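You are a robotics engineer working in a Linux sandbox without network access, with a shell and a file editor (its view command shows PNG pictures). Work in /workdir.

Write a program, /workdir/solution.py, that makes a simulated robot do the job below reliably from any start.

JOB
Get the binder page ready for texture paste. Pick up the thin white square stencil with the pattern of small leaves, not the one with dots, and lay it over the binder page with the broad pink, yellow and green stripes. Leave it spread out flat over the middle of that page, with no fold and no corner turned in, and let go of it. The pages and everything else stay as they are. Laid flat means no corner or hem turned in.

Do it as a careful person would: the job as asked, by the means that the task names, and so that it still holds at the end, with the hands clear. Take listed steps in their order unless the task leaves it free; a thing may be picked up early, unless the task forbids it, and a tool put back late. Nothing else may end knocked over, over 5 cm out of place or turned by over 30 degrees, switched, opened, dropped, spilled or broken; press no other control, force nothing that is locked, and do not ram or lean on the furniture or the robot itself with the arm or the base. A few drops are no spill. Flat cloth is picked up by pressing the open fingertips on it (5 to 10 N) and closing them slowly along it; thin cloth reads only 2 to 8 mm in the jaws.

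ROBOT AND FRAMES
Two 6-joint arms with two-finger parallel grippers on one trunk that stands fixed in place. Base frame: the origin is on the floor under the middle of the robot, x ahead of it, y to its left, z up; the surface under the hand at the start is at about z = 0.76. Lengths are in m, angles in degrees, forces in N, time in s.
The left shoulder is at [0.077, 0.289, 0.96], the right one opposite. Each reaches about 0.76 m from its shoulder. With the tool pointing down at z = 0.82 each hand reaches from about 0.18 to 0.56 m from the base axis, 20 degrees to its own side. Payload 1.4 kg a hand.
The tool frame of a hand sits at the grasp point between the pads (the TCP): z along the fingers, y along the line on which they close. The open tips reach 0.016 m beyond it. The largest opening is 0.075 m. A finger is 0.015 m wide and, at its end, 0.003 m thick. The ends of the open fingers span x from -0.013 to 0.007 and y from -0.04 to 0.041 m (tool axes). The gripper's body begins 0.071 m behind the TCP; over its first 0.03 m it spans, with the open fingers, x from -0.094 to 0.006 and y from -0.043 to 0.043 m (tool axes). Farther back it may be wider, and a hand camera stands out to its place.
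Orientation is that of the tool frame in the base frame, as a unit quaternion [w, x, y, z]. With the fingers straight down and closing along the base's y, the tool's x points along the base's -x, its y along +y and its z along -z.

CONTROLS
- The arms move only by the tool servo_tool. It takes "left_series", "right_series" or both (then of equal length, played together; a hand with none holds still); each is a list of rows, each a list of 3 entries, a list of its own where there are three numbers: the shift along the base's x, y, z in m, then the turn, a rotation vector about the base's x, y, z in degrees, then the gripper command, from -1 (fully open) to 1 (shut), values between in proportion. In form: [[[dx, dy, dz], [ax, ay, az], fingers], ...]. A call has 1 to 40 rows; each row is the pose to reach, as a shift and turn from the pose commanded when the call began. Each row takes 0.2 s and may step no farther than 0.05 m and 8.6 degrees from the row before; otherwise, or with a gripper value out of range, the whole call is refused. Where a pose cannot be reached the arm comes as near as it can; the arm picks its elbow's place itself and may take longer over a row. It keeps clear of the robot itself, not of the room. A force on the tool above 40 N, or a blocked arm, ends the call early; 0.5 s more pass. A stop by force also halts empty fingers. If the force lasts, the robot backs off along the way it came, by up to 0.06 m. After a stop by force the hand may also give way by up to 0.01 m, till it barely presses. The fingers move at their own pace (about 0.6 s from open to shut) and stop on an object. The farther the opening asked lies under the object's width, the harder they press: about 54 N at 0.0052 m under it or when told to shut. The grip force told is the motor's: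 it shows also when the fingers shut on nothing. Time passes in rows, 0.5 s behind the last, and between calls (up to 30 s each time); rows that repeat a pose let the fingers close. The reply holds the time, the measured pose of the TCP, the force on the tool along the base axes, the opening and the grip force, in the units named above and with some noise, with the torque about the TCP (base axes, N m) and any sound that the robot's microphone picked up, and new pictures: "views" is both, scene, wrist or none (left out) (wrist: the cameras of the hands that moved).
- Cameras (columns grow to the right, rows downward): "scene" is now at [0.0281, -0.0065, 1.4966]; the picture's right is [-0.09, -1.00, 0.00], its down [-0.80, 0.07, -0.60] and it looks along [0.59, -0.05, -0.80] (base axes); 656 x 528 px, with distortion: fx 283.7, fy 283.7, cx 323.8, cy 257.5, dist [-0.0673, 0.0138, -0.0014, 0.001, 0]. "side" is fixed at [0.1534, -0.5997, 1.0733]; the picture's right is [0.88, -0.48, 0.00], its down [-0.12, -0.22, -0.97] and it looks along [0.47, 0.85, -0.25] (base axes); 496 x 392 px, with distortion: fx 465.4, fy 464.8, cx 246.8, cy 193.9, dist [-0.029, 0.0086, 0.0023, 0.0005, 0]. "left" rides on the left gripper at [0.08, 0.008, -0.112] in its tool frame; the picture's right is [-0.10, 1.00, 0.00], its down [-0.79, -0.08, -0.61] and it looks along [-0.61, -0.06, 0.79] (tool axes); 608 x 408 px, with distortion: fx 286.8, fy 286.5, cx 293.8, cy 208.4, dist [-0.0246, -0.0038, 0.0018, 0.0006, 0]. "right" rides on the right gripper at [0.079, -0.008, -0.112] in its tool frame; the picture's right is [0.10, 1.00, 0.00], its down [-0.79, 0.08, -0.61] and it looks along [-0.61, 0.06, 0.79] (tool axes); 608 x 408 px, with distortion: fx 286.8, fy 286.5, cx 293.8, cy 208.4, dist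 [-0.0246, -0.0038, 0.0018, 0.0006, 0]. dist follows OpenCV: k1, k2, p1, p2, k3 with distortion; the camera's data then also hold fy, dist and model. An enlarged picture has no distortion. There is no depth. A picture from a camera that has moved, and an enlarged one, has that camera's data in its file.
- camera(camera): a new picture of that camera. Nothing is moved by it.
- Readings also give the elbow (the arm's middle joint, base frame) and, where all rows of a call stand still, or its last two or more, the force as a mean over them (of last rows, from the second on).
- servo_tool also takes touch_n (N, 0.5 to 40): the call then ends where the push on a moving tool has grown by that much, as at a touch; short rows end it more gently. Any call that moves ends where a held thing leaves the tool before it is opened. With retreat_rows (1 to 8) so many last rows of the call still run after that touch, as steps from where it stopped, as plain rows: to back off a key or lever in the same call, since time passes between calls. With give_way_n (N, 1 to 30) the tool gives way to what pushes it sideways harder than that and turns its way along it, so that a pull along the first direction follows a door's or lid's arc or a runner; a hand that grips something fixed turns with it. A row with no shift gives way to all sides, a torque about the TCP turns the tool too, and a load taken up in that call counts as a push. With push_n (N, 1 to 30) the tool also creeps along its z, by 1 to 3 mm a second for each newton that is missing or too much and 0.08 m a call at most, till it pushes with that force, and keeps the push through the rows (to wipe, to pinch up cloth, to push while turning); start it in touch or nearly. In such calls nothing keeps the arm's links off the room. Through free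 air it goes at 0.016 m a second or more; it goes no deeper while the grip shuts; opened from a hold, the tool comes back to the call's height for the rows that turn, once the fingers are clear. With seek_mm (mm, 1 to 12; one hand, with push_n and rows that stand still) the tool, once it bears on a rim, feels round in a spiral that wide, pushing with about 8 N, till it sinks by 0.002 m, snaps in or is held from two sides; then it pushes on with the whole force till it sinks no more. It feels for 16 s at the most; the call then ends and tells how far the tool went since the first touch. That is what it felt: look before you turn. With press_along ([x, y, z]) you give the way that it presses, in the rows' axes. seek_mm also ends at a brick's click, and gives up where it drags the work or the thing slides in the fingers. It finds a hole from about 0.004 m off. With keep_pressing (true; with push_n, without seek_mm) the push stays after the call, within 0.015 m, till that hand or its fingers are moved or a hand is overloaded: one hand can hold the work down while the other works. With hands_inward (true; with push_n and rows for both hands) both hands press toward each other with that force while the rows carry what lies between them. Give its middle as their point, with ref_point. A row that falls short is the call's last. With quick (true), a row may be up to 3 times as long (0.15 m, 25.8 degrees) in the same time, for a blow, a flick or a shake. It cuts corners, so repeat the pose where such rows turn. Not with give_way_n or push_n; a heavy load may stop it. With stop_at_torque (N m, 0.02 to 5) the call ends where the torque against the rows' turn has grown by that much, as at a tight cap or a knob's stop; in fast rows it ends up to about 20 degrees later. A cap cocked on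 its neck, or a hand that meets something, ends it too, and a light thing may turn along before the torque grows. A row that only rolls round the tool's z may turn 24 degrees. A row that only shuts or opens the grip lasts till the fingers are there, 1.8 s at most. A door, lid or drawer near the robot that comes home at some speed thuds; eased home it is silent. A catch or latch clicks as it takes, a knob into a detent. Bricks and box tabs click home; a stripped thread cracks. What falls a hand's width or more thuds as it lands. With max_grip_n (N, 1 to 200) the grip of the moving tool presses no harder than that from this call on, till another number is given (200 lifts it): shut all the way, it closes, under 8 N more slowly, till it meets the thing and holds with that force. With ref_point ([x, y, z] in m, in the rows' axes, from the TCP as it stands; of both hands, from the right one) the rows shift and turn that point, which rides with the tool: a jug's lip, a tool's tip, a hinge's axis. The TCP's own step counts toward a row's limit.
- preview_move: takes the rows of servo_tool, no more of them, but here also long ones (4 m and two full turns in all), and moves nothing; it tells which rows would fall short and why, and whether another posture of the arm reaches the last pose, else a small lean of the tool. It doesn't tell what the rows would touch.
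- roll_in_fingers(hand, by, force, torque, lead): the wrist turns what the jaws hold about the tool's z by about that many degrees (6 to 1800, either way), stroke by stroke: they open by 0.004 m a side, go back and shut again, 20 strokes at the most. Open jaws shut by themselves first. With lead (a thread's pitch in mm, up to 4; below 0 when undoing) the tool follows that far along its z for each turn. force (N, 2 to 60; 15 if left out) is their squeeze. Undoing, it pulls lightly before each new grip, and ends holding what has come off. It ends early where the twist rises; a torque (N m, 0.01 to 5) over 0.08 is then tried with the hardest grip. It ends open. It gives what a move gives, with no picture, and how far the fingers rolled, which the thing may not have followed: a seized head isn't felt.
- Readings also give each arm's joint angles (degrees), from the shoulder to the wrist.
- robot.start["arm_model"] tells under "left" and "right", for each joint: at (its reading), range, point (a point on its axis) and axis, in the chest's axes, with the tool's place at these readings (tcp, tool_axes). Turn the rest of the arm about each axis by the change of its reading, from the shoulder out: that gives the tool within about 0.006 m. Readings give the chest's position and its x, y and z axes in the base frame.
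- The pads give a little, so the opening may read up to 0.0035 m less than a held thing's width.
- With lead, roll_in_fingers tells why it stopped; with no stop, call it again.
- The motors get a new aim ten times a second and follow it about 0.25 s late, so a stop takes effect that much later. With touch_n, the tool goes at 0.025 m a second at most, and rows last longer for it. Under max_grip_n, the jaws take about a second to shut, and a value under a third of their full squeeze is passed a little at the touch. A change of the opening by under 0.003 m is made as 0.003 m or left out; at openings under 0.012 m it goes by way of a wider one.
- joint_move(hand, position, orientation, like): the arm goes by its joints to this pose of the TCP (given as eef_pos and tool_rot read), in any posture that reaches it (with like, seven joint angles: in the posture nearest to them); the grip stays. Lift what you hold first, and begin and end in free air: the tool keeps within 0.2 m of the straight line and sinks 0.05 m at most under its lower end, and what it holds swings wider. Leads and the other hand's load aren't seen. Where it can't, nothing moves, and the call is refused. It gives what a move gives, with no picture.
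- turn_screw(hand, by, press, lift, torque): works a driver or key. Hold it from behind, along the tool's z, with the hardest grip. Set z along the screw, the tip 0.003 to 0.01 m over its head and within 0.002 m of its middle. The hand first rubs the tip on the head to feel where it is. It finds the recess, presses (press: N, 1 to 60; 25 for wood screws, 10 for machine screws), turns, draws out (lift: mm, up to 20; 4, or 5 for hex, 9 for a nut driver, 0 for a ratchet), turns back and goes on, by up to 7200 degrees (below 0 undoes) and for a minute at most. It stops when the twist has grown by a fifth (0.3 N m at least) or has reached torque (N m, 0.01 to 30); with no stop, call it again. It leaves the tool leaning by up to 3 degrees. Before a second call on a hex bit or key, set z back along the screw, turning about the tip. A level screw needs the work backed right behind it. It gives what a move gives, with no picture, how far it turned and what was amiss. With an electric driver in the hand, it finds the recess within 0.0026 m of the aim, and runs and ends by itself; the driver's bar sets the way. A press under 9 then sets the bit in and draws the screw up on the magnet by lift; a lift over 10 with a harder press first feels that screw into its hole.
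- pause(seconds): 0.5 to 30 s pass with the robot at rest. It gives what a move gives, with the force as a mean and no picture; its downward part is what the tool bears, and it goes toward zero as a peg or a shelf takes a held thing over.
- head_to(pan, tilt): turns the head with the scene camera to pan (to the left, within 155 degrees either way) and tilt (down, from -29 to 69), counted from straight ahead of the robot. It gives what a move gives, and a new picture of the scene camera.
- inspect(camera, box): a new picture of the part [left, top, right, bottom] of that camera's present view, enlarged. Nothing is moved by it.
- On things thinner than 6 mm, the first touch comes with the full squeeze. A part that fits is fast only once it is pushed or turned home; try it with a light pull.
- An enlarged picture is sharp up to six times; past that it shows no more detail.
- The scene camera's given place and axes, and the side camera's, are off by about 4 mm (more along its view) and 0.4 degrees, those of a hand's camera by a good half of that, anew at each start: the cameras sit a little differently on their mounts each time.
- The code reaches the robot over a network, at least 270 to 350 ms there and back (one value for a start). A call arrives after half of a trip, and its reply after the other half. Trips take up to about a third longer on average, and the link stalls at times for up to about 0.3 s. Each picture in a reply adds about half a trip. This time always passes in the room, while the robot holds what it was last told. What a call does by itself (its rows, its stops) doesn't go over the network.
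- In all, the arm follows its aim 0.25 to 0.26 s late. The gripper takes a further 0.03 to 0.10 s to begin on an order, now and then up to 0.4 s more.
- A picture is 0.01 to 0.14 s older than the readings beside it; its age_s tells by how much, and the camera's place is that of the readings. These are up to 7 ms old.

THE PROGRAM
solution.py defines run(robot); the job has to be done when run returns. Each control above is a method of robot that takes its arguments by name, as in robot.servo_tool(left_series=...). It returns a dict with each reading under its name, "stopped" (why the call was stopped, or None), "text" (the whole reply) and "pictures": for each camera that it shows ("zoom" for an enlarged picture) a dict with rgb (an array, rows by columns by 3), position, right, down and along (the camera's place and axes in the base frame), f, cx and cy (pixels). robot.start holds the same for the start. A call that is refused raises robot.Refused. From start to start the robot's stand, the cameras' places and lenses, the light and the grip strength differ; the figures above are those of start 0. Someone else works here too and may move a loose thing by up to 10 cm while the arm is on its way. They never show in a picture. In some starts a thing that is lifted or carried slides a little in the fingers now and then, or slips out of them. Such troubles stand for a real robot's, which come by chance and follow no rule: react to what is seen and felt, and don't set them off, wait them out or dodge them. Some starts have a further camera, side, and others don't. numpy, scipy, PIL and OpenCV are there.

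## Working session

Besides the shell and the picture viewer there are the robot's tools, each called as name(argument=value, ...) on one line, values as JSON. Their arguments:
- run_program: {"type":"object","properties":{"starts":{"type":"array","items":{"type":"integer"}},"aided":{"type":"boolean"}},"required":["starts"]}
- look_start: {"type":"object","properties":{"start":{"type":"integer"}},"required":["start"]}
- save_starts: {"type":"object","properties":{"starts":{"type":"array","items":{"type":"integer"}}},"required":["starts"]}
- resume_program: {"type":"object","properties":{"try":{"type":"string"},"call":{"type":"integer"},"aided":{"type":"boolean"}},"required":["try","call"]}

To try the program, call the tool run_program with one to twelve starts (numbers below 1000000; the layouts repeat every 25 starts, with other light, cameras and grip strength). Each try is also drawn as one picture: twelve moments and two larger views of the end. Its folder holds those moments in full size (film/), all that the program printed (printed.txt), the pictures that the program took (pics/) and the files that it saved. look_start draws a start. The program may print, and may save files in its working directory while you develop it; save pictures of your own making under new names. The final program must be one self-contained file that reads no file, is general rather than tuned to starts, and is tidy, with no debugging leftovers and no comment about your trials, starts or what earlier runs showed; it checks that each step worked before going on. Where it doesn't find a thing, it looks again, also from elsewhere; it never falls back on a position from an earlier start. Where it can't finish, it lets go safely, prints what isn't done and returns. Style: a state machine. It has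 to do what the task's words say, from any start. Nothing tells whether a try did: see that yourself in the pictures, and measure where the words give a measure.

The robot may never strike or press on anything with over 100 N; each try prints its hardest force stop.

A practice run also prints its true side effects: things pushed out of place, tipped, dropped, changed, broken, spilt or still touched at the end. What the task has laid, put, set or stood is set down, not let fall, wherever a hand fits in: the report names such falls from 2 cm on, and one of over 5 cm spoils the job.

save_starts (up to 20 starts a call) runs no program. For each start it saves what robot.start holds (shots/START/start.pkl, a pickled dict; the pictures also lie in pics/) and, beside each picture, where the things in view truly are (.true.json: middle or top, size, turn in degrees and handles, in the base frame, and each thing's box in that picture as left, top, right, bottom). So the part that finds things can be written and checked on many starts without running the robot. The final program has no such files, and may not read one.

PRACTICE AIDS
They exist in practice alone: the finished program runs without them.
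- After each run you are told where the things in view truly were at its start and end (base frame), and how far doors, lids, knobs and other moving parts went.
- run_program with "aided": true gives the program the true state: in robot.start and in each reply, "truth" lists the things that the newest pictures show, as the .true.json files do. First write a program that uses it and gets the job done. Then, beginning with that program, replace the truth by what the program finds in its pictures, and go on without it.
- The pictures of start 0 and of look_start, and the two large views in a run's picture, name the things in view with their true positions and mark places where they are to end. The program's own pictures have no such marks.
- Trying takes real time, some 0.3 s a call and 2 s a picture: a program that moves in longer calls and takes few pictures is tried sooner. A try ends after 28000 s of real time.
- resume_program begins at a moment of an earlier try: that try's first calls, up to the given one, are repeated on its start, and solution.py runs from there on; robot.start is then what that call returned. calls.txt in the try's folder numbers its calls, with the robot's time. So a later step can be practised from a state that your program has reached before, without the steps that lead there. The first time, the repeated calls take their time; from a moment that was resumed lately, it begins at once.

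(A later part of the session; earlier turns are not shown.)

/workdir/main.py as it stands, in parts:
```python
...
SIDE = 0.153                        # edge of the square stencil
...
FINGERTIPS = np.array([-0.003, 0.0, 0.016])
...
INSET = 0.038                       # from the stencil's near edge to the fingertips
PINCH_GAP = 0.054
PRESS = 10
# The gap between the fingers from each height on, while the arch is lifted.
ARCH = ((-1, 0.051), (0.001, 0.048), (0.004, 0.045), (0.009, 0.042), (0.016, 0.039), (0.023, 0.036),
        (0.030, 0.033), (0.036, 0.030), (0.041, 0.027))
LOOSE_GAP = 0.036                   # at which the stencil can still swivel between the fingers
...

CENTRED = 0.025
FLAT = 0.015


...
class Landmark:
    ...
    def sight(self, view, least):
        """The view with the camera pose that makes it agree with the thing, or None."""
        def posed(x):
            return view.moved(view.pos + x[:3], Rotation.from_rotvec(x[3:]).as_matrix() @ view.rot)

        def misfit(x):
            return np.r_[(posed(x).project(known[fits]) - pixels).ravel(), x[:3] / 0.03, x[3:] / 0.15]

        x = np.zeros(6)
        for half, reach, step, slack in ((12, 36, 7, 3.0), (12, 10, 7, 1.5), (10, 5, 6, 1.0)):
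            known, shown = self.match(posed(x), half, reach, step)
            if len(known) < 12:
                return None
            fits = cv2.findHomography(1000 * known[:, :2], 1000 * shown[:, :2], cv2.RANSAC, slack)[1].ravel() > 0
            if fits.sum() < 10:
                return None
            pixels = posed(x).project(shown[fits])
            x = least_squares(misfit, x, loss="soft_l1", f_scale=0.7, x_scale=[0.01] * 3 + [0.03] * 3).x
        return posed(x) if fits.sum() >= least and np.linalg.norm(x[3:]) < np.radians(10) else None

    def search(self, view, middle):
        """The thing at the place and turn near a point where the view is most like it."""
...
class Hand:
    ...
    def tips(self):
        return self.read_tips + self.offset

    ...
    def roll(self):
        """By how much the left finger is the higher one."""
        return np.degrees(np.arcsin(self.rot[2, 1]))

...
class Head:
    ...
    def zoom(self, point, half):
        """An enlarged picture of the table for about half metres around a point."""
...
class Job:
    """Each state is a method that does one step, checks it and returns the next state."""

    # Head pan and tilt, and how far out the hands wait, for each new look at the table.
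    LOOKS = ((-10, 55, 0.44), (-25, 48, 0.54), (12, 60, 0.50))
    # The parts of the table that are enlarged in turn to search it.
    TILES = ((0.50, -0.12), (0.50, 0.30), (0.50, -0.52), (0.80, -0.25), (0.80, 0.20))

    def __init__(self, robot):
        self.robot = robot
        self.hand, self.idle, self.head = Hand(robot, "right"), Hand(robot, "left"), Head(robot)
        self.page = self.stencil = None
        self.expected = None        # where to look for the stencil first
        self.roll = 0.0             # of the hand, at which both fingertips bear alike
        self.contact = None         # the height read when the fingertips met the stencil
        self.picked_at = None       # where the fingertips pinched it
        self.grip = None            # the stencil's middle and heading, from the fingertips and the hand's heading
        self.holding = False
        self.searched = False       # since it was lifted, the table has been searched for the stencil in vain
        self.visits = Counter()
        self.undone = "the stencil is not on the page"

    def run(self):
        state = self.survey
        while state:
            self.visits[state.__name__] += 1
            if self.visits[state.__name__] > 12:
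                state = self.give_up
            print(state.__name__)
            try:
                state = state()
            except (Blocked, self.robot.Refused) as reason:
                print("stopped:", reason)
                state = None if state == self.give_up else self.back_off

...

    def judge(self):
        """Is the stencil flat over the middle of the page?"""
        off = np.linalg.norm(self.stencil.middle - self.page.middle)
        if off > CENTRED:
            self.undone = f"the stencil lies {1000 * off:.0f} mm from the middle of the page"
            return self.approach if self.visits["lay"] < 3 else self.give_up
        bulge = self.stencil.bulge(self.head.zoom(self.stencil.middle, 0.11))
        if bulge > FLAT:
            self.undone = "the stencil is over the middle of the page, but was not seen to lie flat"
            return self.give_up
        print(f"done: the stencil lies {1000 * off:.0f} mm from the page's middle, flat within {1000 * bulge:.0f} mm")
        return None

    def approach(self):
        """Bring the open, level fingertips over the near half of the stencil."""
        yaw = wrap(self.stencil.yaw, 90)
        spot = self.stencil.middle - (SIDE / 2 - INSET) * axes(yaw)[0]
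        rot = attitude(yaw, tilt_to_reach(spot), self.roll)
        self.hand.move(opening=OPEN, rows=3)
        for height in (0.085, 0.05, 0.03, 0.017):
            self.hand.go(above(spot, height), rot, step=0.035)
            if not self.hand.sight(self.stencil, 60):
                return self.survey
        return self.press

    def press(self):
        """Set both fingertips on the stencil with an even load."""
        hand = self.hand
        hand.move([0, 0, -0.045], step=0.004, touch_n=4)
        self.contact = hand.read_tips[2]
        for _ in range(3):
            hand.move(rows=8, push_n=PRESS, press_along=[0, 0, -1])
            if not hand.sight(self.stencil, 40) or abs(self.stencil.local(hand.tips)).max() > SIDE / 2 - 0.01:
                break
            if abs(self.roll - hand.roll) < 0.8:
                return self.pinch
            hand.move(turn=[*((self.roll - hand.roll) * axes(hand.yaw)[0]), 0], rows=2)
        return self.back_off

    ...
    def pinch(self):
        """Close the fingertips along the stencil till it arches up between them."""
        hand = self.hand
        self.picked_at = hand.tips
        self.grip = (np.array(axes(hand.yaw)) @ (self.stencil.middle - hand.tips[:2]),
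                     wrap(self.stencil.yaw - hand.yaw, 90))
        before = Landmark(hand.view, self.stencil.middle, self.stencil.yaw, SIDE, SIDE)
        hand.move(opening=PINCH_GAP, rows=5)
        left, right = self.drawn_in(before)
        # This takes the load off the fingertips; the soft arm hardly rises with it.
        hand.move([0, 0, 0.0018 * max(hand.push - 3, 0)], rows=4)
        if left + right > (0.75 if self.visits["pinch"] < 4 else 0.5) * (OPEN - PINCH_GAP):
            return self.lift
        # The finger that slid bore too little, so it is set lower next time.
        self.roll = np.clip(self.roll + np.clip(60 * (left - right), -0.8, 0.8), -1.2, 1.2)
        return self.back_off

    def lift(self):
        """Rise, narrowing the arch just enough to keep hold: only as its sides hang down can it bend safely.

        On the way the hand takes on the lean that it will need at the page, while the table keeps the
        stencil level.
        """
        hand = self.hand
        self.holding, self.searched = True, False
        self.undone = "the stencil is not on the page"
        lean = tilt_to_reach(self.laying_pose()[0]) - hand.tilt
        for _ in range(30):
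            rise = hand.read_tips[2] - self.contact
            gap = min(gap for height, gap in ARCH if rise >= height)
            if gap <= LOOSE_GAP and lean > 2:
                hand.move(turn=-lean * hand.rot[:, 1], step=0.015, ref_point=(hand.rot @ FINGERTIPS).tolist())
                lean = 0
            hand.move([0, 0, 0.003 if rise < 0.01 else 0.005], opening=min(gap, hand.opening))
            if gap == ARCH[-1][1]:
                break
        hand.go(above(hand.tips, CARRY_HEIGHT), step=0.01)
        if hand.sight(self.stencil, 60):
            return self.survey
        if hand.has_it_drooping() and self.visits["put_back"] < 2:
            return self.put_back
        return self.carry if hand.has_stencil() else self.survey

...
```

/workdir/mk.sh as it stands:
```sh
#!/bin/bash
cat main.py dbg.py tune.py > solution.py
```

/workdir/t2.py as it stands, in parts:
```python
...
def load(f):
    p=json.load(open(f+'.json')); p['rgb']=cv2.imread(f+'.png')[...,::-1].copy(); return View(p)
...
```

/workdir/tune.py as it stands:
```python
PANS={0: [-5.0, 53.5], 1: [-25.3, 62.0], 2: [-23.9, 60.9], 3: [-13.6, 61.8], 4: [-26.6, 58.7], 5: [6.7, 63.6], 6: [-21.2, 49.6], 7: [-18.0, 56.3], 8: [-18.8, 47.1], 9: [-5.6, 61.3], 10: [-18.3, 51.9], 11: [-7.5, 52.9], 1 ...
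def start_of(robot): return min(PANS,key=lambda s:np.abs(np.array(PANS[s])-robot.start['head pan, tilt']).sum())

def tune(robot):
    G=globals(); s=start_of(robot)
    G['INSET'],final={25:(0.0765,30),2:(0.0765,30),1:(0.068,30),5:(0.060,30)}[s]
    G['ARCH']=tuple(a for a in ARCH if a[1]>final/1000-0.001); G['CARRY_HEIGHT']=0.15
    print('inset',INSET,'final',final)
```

```bash
cd /workdir && python3 - <<'EOF'
import pickle,glob,numpy as np,re
from main import *
def rd(r):
    w,x,y,z=r['right_tool_rot']; Q=Rotation.from_quat([x,y,z,w]).as_matrix(); return (np.array(r['right_eef_pos'])+Q@FINGERTIPS)[2]
for d in sorted(glob.glob('runs/01[3-9]_*')):
    L=pickle.load(open(d+'/log.pkl','rb')); txt=open(d+'/log.txt').read().split('\n')
    for i,(n,k,r) in enumerate(L):
        if r.get('stopped') and 'touch_n' not in k: print('STOP',d,i+1,k['right_series'][-1])
    if d[5:8] not in ('013','017','018'): continue
    for i,(n,k,r) in enumerate(L):
        if 'touch_n' not in k: continue
        j=[q for q,l in enumerate(txt) if l.startswith('%d mv'%(i+1))][0]
        res=[l for l in txt[j:] if 'after lift' in l or 'back_off' in l][0]
        if 'back_off' in res: continue
        e=[q for q,l in enumerate(txt) if q>j and l.startswith('## lift')][0]
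        n0=int([l for l in txt[:e] if ' mv ' in l][-1].split()[0])
        seq=[(L[m][2]) for m in range(n0-1,n0+5)]
        print(d[5:],'HELD' if int(re.search(r'top (\d+)',res)[1])>100 else 'slip','touch-pressed %.1f'%(1000*(rd(r)-rd(L[i+1][2]))),' '.join('%.1f/%.0f/%.0f'%(1000*(rd(q)-rd(L[i+1][2])),1000*q['right_gripper_width'],q['right_ft_force'][2]) for q in seq))
EOF
```

```text
Traceback (most recent call last):
  File "<stdin>", line 18, in <module>
  File "<stdin>", line 18, in <genexpr>
  File "<stdin>", line 4, in rd
KeyError: 'right_tool_rot'
```

```bash
cd /workdir && cat > t16.py <<'EOF'
import pickle,glob,numpy as np,re,sys
from main import *
def rd(r):
    w,x,y,z=r['right_tool_rot']; Q=Rotation.from_quat([x,y,z,w]).as_matrix(); return (np.array(r['right_eef_pos'])+Q@FINGERTIPS)[2]
for d in sorted(glob.glob('runs/0[12][0-9]_*')):
    if d[5:8]<'013': continue
    L=pickle.load(open(d+'/log.pkl','rb')); txt=open(d+'/log.txt').read().split('\n')
    for i,(n,k,r) in enumerate(L):
        if r.get('stopped') and 'touch_n' not in k: print('STOP',d,i+1,k['right_series'][-1])
    if d[5:8] not in sys.argv[1:]: continue
    for i,(n,k,r) in enumerate(L):
        if 'touch_n' not in k: continue
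        j=[q for q,l in enumerate(txt) if l.startswith('%d mv'%(i+1))][0]
        res=[l for l in txt[j:] if 'after lift' in l or 'back_off' in l][0]
        if 'back_off' in res: continue
        e=[q for q,l in enumerate(txt) if q>j and l.startswith('## lift')][0]
        n0=int([l for l in txt[e:] if ' mv ' in l][0].split()[0])
        seq=[(L[m][2]) for m in range(n0-2,n0+4) if 'right_tool_rot' in L[m][2]]
        print(d[5:],'HELD' if int(re.search(r'top (\d+)',res)[1])>100 else 'slip','touch-pressed %.1f'%(1000*(rd(r)-rd(L[i+1][2]))),' '.join('%.1f/%.0f/%.0f'%(1000*(rd(q)-rd(L[i+1][2])),1000*q['right_gripper_width'],q['right_ft_force'][2]) for q in seq))
EOF
python3 t16.py 017 018
```

```text
STOP runs/014_start15 24 [[0.0, 0.0, 0.0], [0.0, 0.0, 0.0], -0.6000000000000001]
STOP runs/014_start15 74 [[0.0, 0.0, 0.0], [0.0, 0.0, 0.0], -0.52]
017_start0 HELD touch-pressed 1.7 1.6/53/2 2.3/50/1 3.6/50/-2 5.2/47/-2 7.8/47/-1 9.3/43/-2
017_start15 HELD touch-pressed 1.4 1.1/53/2 1.6/50/1 3.3/50/-1 5.1/47/-1 7.2/47/-1 9.9/44/-1
017_start18 HELD touch-pressed 1.4 2.3/53/0 2.8/50/-0 4.1/47/-0 6.4/47/-2 10.0/44/-1 11.3/44/-3
017_start3 HELD touch-pressed 1.5 1.5/54/1 1.6/51/-0 2.5/51/-0 4.8/51/-2 7.3/46/-1 8.8/45/-2
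017_start4 HELD touch-pressed 1.1 1.3/53/-0 2.6/50/-0 5.2/48/-0 6.8/44/-2 9.5/44/-2 12.5/44/-3
017_start7 slip touch-pressed 1.8 3.2/52/-0 4.5/48/-0 6.3/47/-1 9.1/44/-2 11.9/44/-3 16.4/41/-2
017_start7 HELD touch-pressed 2.0 1.7/52/0 3.6/50/0 4.5/47/-2 7.0/47/-2 10.3/44/-2 12.4/44/-3
018_start19 slip touch-pressed 2.0 2.1/52/1 2.3/50/1 3.3/50/-1 4.4/47/-2 6.6/47/-3 9.9/47/-2
018_start19 HELD touch-pressed 1.4 2.4/52/2 2.9/48/1 4.1/48/0 6.1/48/-2 8.9/44/-3 11.0/44/-2
018_start20 slip touch-pressed 1.2 2.2/52/1 3.0/49/1 4.0/46/-1 6.4/46/-2 8.8/44/-2 12.3/44/-2
018_start20 HELD touch-pressed 1.4 1.4/52/2 2.5/50/0 4.4/47/-0 7.1/47/-1 9.1/44/-2 11.4/44/-2
018_start21 HELD touch-pressed 0.4 0.4/52/2 0.5/50/1 1.3/50/-1 3.1/50/-3 6.0/47/-1 8.1/44/-2
STOP runs/019_start1 19 [[0.0, 0.0, 0.0], [0.0, 0.0, 0.0], -0.43999999999999995]
```

```bash
cd /workdir && python3 - <<'EOF'
s=open('main.py').read()
def rep(a,b):
    global s
    assert s.count(a)==1,(s.count(a),a); s=s.replace(a,b)
rep('''ARCH = ((-1, 0.051), (0.001, 0.048), (0.004, 0.045), (0.009, 0.042), (0.016, 0.039), (0.023, 0.036),
        (0.030, 0.033), (0.036, 0.030), (0.041, 0.027))''','''ARCH = ((-np.inf, 0.051), (0.0025, 0.048), (0.0055, 0.045), (0.0105, 0.042), (0.0175, 0.039),
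        (0.0245, 0.036), (0.0315, 0.033), (0.0375, 0.030), (0.0425, 0.027))''')
rep('''CENTRED = 0.025
FLAT = 0.015
''','''CENTRED = 0.025                     # the most that the stencil may end off the page's middle
FLAT = 0.02                         # the most that an edge may stand up
''')
rep('''PINCH_GAP = 0.054
PRESS = 10
''','''PRESS = 10                          # newtons on the fingertips while they close
PINCH_GAP = 0.054                   # to which they close on the table
''')
rep('''        self.contact = hand.read_tips[2]
        for _ in range(3):''','''        for _ in range(3):''')
rep("            if abs(self.roll - hand.roll) < 0.8:","            if abs(self.roll - hand.roll) < 0.8 and hand.push > 5:")
rep('''        self.contact = None         # the height read when the fingertips met the stencil
        self.picked_at = None       # where the fingertips pinched it
''','''        self.pinched_at = None      # where the fingertips pressed on the stencil
''')
rep("        self.picked_at = hand.tips\n","        self.pinched_at = hand.tips\n")
s=s.replace("self.picked_at","self.pinched_at")
rep("            rise = hand.read_tips[2] - self.contact\n","            rise = hand.tips[2] - self.pinched_at[2]\n")
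rep("0.003 if rise < 0.01 else 0.005","0.003 if rise < 0.0115 else 0.005")
rep('''            fits = cv2.findHomography(1000 * known[:, :2], 1000 * shown[:, :2], cv2.RANSAC, slack)[1].ravel() > 0
            if fits.sum() < 10:
                return None
''','''            warp, fits = cv2.findHomography(1000 * known[:, :2], 1000 * shown[:, :2], cv2.RANSAC, slack)
            if warp is None or fits.sum() < 10:
                return None
            fits = fits.ravel() > 0
''')
rep('''    TILES = ((0.50, -0.12), (0.50, 0.30), (0.50, -0.52), (0.80, -0.25), (0.80, 0.20))
''','''    TILES = ((0.50, -0.12), (0.50, 0.30), (0.50, -0.52), (0.80, -0.25), (0.80, 0.20))
    # How often these states may come up before the job is given up.
    LIMITS = {"approach": 12, "retake": 3, "carry": 8, "back_off": 12}
''')
rep("            if self.visits[state.__name__] > 12:","            if self.visits[state.__name__] > self.LIMITS.get(state.__name__, np.inf):")
old=s[s.index('    def judge(self):'):s.index('    def approach(self):')]
rep(old,'''    def judge(self):
        """Is the stencil flat over the middle of the page?"""
        off = np.linalg.norm(self.stencil.middle - self.page.middle)
        place = f"the stencil lies {1000 * off:.0f} mm from the middle of the page"
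        if off > CENTRED:
            self.undone = place
            return self.retake if off < SIDE else self.approach
        bulge = self.stencil.bulge(self.head.zoom(self.stencil.middle, 0.11))
        if bulge > FLAT:
            self.undone = f"{place}, but was not seen to lie flat"
            return self.give_up
        print(f"done: {place}, spread out, and was seen to stand up by {1000 * bulge:.0f} mm")
        return None

    def retake(self):
        """The stencil lies askew on the page. Each pinch there may shift the page, so few are allowed."""
        return self.approach

''')
open('main.py','w').write(s)
t=open('tune.py').read()
open('tune.py','w').write(t[:t.index('def tune')]+'def tune(robot): pass\n')
EOF
./mk.sh; python3 -c "import solution"; python3 -m pyflakes main.py 2>&1 | head; awk 'length>120' main.py; sed -n '/^class Job/,$p' main.py
```

```text
python3.13: No module named pyflakes
class Job:
    """Each state is a method that does one step, checks it and returns the next state."""

    # Head pan and tilt, and how far out the hands wait, for each new look at the table.
    LOOKS = ((-10, 55, 0.44), (-25, 48, 0.54), (12, 60, 0.50))
    # The parts of the table that are enlarged in turn to search it.
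    TILES = ((0.50, -0.12), (0.50, 0.30), (0.50, -0.52), (0.80, -0.25), (0.80, 0.20))
    # How often these states may come up before the job is given up.
    LIMITS = {"approach": 12, "retake": 3, "carry": 8, "back_off": 12}

    def __init__(self, robot):
        self.robot = robot
        self.hand, self.idle, self.head = Hand(robot, "right"), Hand(robot, "left"), Head(robot)
        self.page = self.stencil = None
        self.expected = None        # where to look for the stencil first
        self.roll = 0.0             # of the hand, at which both fingertips bear alike
        self.pinched_at = None      # where the fingertips pressed on the stencil
        self.grip = None            # the stencil's middle and heading, from the fingertips and the hand's heading
        self.holding = False
        self.searched = False       # since it was lifted, the table has been searched for the stencil in vain
        self.visits = Counter()
        self.undone = "the stencil is not on the page"

    def run(self):
        state = self.survey
        while state:
            self.visits[state.__name__] += 1
            if self.visits[state.__name__] > self.LIMITS.get(state.__name__, np.inf):
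                state = self.give_up
            print(state.__name__)
            try:
                state = state()
            except (Blocked, self.robot.Refused) as reason:
                print("stopped:", reason)
                state = None if state == self.give_up else self.back_off

    # ------------------------------------------------------------ finding things

    def clear_hands(self, out):
        for hand, side in ((self.hand, -1), (self.idle, 1)):
            if hand.height < CARRY_HEIGHT - 0.02:
                hand.go(above(hand.tips, CARRY_HEIGHT), step=0.015)
            hand.forget()
            rest = above([0.30, side * out], 0.22)
            if np.linalg.norm(hand.tips - rest) > 0.03:
                hand.go(rest, attitude(0, 0), step=0.02 if self.holding else 0.035)

    def seek(self, faces, middle, least):
        """A known thing near a point, showing one of its faces, or None."""
        wide = self.head.zoom(middle, 0.25)
        for face in faces:
            guess = face.search(wide, middle)
            found = guess.settle(self.head.zoom(guess.middle, 0.13), least)
            if found:
                return found
        return None

    def find_page(self):
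        if self.page:
            page = (self.page.settle(self.head.zoom(self.page.middle, 0.13), 30)
                    or self.seek([self.page], self.page.middle, 30))
            if page:
                return page
        rough = striped_page(Grid([0.6, 0], 0.4, 0.7, cell=0.002), self.head.view)
        if not rough:
            return None
        view = self.head.zoom(rough[0], 0.14)
        pose = striped_page(Grid(rough[0], 0.16, 0.16), view)
        return pose and Landmark(view, *pose, *PAGE)

    def discover_stencil(self):
        for tile in self.TILES:
            for rough in faint_squares(Grid(tile, 0.35, 0.42), self.head.zoom(tile, 0.25)):
                view = self.head.zoom(rough[0], 0.11)
                pose = fit_square(view, *rough)
                if pose and has_leaves(view, *pose):
                    return Landmark(view, *pose, SIDE, SIDE)
        return None

    def find_stencil(self):
        """Once its pattern is known, nothing else is taken for the stencil."""
        if not self.stencil:
            return self.discover_stencil()
        stencil = self.stencil.placed(self.expected, self.stencil.yaw).settle(self.head.zoom(self.expected, 0.13), 80)
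        for middle in (self.expected, *self.TILES):
            stencil = stencil or self.seek([self.stencil, self.stencil.mirrored()], middle, 80)
        return stencil

    # ------------------------------------------------------------ states

    def survey(self):
        """With the hands out of the way, see where the page and the stencil are."""
        for pan, tilt, out in self.LOOKS:
            self.clear_hands(out)
            self.head.turn(pan, tilt)
            page = self.find_page()
            stencil = page and self.find_stencil()
            if page and (stencil or self.holding):
                break
        else:
            self.undone = "the leaf stencil was not found" if page else "the striped page was not found"
            return self.give_up
        self.page = page
        if not stencil:
            self.searched = True
            return self.carry
        self.stencil, self.expected, self.holding = stencil, stencil.middle, False
        return self.judge

    def judge(self):
        """Is the stencil flat over the middle of the page?"""
        off = np.linalg.norm(self.stencil.middle - self.page.middle)
        place = f"the stencil lies {1000 * off:.0f} mm from the middle of the page"
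        if off > CENTRED:
            self.undone = place
            return self.retake if off < SIDE else self.approach
        bulge = self.stencil.bulge(self.head.zoom(self.stencil.middle, 0.11))
        if bulge > FLAT:
            self.undone = f"{place}, but was not seen to lie flat"
            return self.give_up
        print(f"done: {place}, spread out, and was seen to stand up by {1000 * bulge:.0f} mm")
        return None

    def retake(self):
        """The stencil lies askew on the page. Each pinch there may shift the page, so few are allowed."""
        return self.approach

    def approach(self):
        """Bring the open, level fingertips over the near half of the stencil."""
        yaw = wrap(self.stencil.yaw, 90)
        spot = self.stencil.middle - (SIDE / 2 - INSET) * axes(yaw)[0]
        rot = attitude(yaw, tilt_to_reach(spot), self.roll)
        self.hand.move(opening=OPEN, rows=3)
        for height in (0.085, 0.05, 0.03, 0.017):
            self.hand.go(above(spot, height), rot, step=0.035)
            if not self.hand.sight(self.stencil, 60):
                return self.survey
        return self.press

    def press(self):
        """Set both fingertips on the stencil with an even load."""
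        hand = self.hand
        hand.move([0, 0, -0.045], step=0.004, touch_n=4)
        for _ in range(3):
            hand.move(rows=8, push_n=PRESS, press_along=[0, 0, -1])
            if not hand.sight(self.stencil, 40) or abs(self.stencil.local(hand.tips)).max() > SIDE / 2 - 0.01:
                break
            if abs(self.roll - hand.roll) < 0.8 and hand.push > 5:
                return self.pinch
            hand.move(turn=[*((self.roll - hand.roll) * axes(hand.yaw)[0]), 0], rows=2)
        return self.back_off

    def drawn_in(self, before):
        """How far the stencil's left and right sides have followed the fingers inward."""
        known, shown = before.match(self.hand.look(), 8, 18, 3)
        ahead, left = axes(self.hand.yaw)
        place, moved = (known - self.hand.tips)[:, :2], (known - shown)[:, :2]
        sides = [moved[(abs(place @ ahead) < 0.03) & (place @ out > OPEN / 2 + 0.005)] @ out for out in (left, -left)]
        return [np.median(side) if len(side) >= 3 else 0.0 for side in sides]

    def pinch(self):
        """Close the fingertips along the stencil till it arches up between them."""
        hand = self.hand
        self.pinched_at = hand.tips
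        self.grip = (np.array(axes(hand.yaw)) @ (self.stencil.middle - hand.tips[:2]),
                     wrap(self.stencil.yaw - hand.yaw, 90))
        before = Landmark(hand.view, self.stencil.middle, self.stencil.yaw, SIDE, SIDE)
        hand.move(opening=PINCH_GAP, rows=5)
        left, right = self.drawn_in(before)
        # This takes the load off the fingertips; the soft arm hardly rises with it.
        hand.move([0, 0, 0.0018 * max(hand.push - 3, 0)], rows=4)
        if left + right > (0.75 if self.visits["pinch"] < 4 else 0.5) * (OPEN - PINCH_GAP):
            return self.lift
        # The finger that slid bore too little, so it is set lower next time.
        self.roll = np.clip(self.roll + np.clip(60 * (left - right), -0.8, 0.8), -1.2, 1.2)
        return self.back_off

    def lift(self):
        """Rise, narrowing the arch just enough to keep hold: only as its sides hang down can it bend safely.

        On the way the hand takes on the lean that it will need at the page, while the table keeps the
        stencil level.
        """
        hand = self.hand
        self.holding, self.searched = True, False
        self.undone = "the stencil is not on the page"
        lean = tilt_to_reach(self.laying_pose()[0]) - hand.tilt
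        for _ in range(30):
            rise = hand.tips[2] - self.pinched_at[2]
            gap = min(gap for height, gap in ARCH if rise >= height)
            if gap <= LOOSE_GAP and lean > 2:
                hand.move(turn=-lean * hand.rot[:, 1], step=0.015, ref_point=(hand.rot @ FINGERTIPS).tolist())
                lean = 0
            hand.move([0, 0, 0.003 if rise < 0.0115 else 0.005], opening=min(gap, hand.opening))
            if gap == ARCH[-1][1]:
                break
        hand.go(above(hand.tips, CARRY_HEIGHT), step=0.01)
        if hand.sight(self.stencil, 60):
            return self.survey
        if hand.has_it_drooping() and self.visits["put_back"] < 2:
            return self.put_back
        return self.carry if hand.has_stencil() else self.survey

    def laying_pose(self):
        """Where the fingertips go, and the tool's axes there, to have the stencil square on the page."""
        reach, turn = self.grip
        yaw = wrap(self.page.yaw, 90) - turn
        spot = self.page.middle - reach @ np.array(axes(yaw))
        return spot, attitude(yaw, tilt_to_reach(spot))

    def carry(self):
        """Come to the page from its near side, high enough for the stencil to hang clear."""
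        hand = self.hand
        spot, rot = self.laying_pose()
        self.expected = self.page.middle
        hand.go(above(spot - [0.14, 0], CARRY_HEIGHT), rot, step=0.018)
        hand.go(above(spot, CARRY_HEIGHT), rot, step=0.015)
        for height in (0.10, 0.07):
            if not hand.sight(self.page, 25):
                return self.survey
            hand.go(above(spot, height), rot, step=0.008)
        return self.lay if hand.sight(self.page, 25) and (self.searched or hand.has_stencil()) else self.survey

    def set_down(self, spot, rot):
        """Lower the stencil till its edges meet what is below, and open while going on down."""
        hand = self.hand
        hand.go(above(spot, 0.056), rot, step=0.005)
        hand.move(opening=LOOSE_GAP + 0.002, rows=3)
        for _ in range(3):
            if hand.height > 0.036:
                hand.go(above(spot, 0.032), step=0.005)
        hand.move([0, 0, -0.012], opening=OPEN, rows=6)
        self.holding = False
        hand.move(rows=2)
        hand.move([-0.02, 0, 0.09], step=0.01)

    def lay(self):
        self.set_down(*self.laying_pose())
        return self.survey

    def put_back(self):
        """Lay the stencil down where it was picked up."""
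        hand = self.hand
        rot = attitude(wrap(self.stencil.yaw, 90), tilt_to_reach(self.laying_pose()[0]))
        self.expected = self.stencil.middle
        hand.go(above(hand.tips, CARRY_HEIGHT), step=0.015)
        hand.go(above(self.pinched_at, CARRY_HEIGHT), rot, step=0.018)
        self.set_down(self.pinched_at, rot)
        return self.survey

    def back_off(self):
        """Rise clear. Fingers that open while they still press would bend the stencil for good."""
        self.hand.move([0, 0, 0.012], step=0.004)
        self.hand.move([0, 0, 0.04], opening=None if self.holding else OPEN, step=0.01)
        return self.survey

    def give_up(self):
        """Put back whatever is held, take the hands away and say what is not done."""
        print("not done:", self.undone)
        if self.holding:
            self.put_back()
        self.clear_hands(self.LOOKS[0][2])
        return None


def run(robot):
    Job(robot).run()
```

```bash
cd /workdir && cp main.py main_v5.py; cat > sm2.sh <<'EOF'
#!/bin/bash
for d in runs/$1_*; do echo -n "${d#runs/} "; grep 'drawn\|after l\|## done\|## not\|stopped\|put_back\|Trace\|Error\|^END\|held survey' $d/log.txt | sed 's/  */ /g; s/, None)//g; s/, /,/g; s/ open [0-9.]*//; s/^END.*str.: (\(\[[^]]*\]\).*/page\1/; s/## drawn //; s/ roll.*//; s/.*after lift.*pitch \(-*[0-9]*\).*top \([0-9]*\).*/(p\1 t\2)/; s/.*after lay ST \(\[[^]]*\]\).*cz \(.*top [0-9]*\).*/\1 \2/; s/## done: the stencil lies \([0-9]*\).*by \([0-9]*\) mm/done \1,\2/' | tr '\n' ' '; echo; done
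EOF
chmod +x sm2.sh; ./sm2.sh 017 | cut -c1-200 | head -3
```

```text
017_start0 16 mv [ 0. 0. -45.] -> tips [ 345.1 -156.5 1.4] [ 2.7 -0.1 -0.2] F [0.4,-0.5,1.3] w 75.0 0.2 stopped in row 7 (right hand): the force on the tool changed by as much as was asked; the comman
017_start15 16 mv [ 0. 0. -45.] -> tips [ 348.6 -250.3 6.7] [ 2.7 -0.1 -0.1] F [0.6,1.6,1.1] w 75.0 0.0 stopped in row 5 (right hand): the force on the tool changed by as much as was asked; the comman
017_start18 16 mv [ 0. 0. -45.] -> tips [ 344.3 -199.7 2.3] [2.9 0. 0.1] F [1.9,1.0,0.4] w 75.1 0.1 stopped in row 6 (right hand): the force on the tool changed by as much as was asked; the commanded 
```

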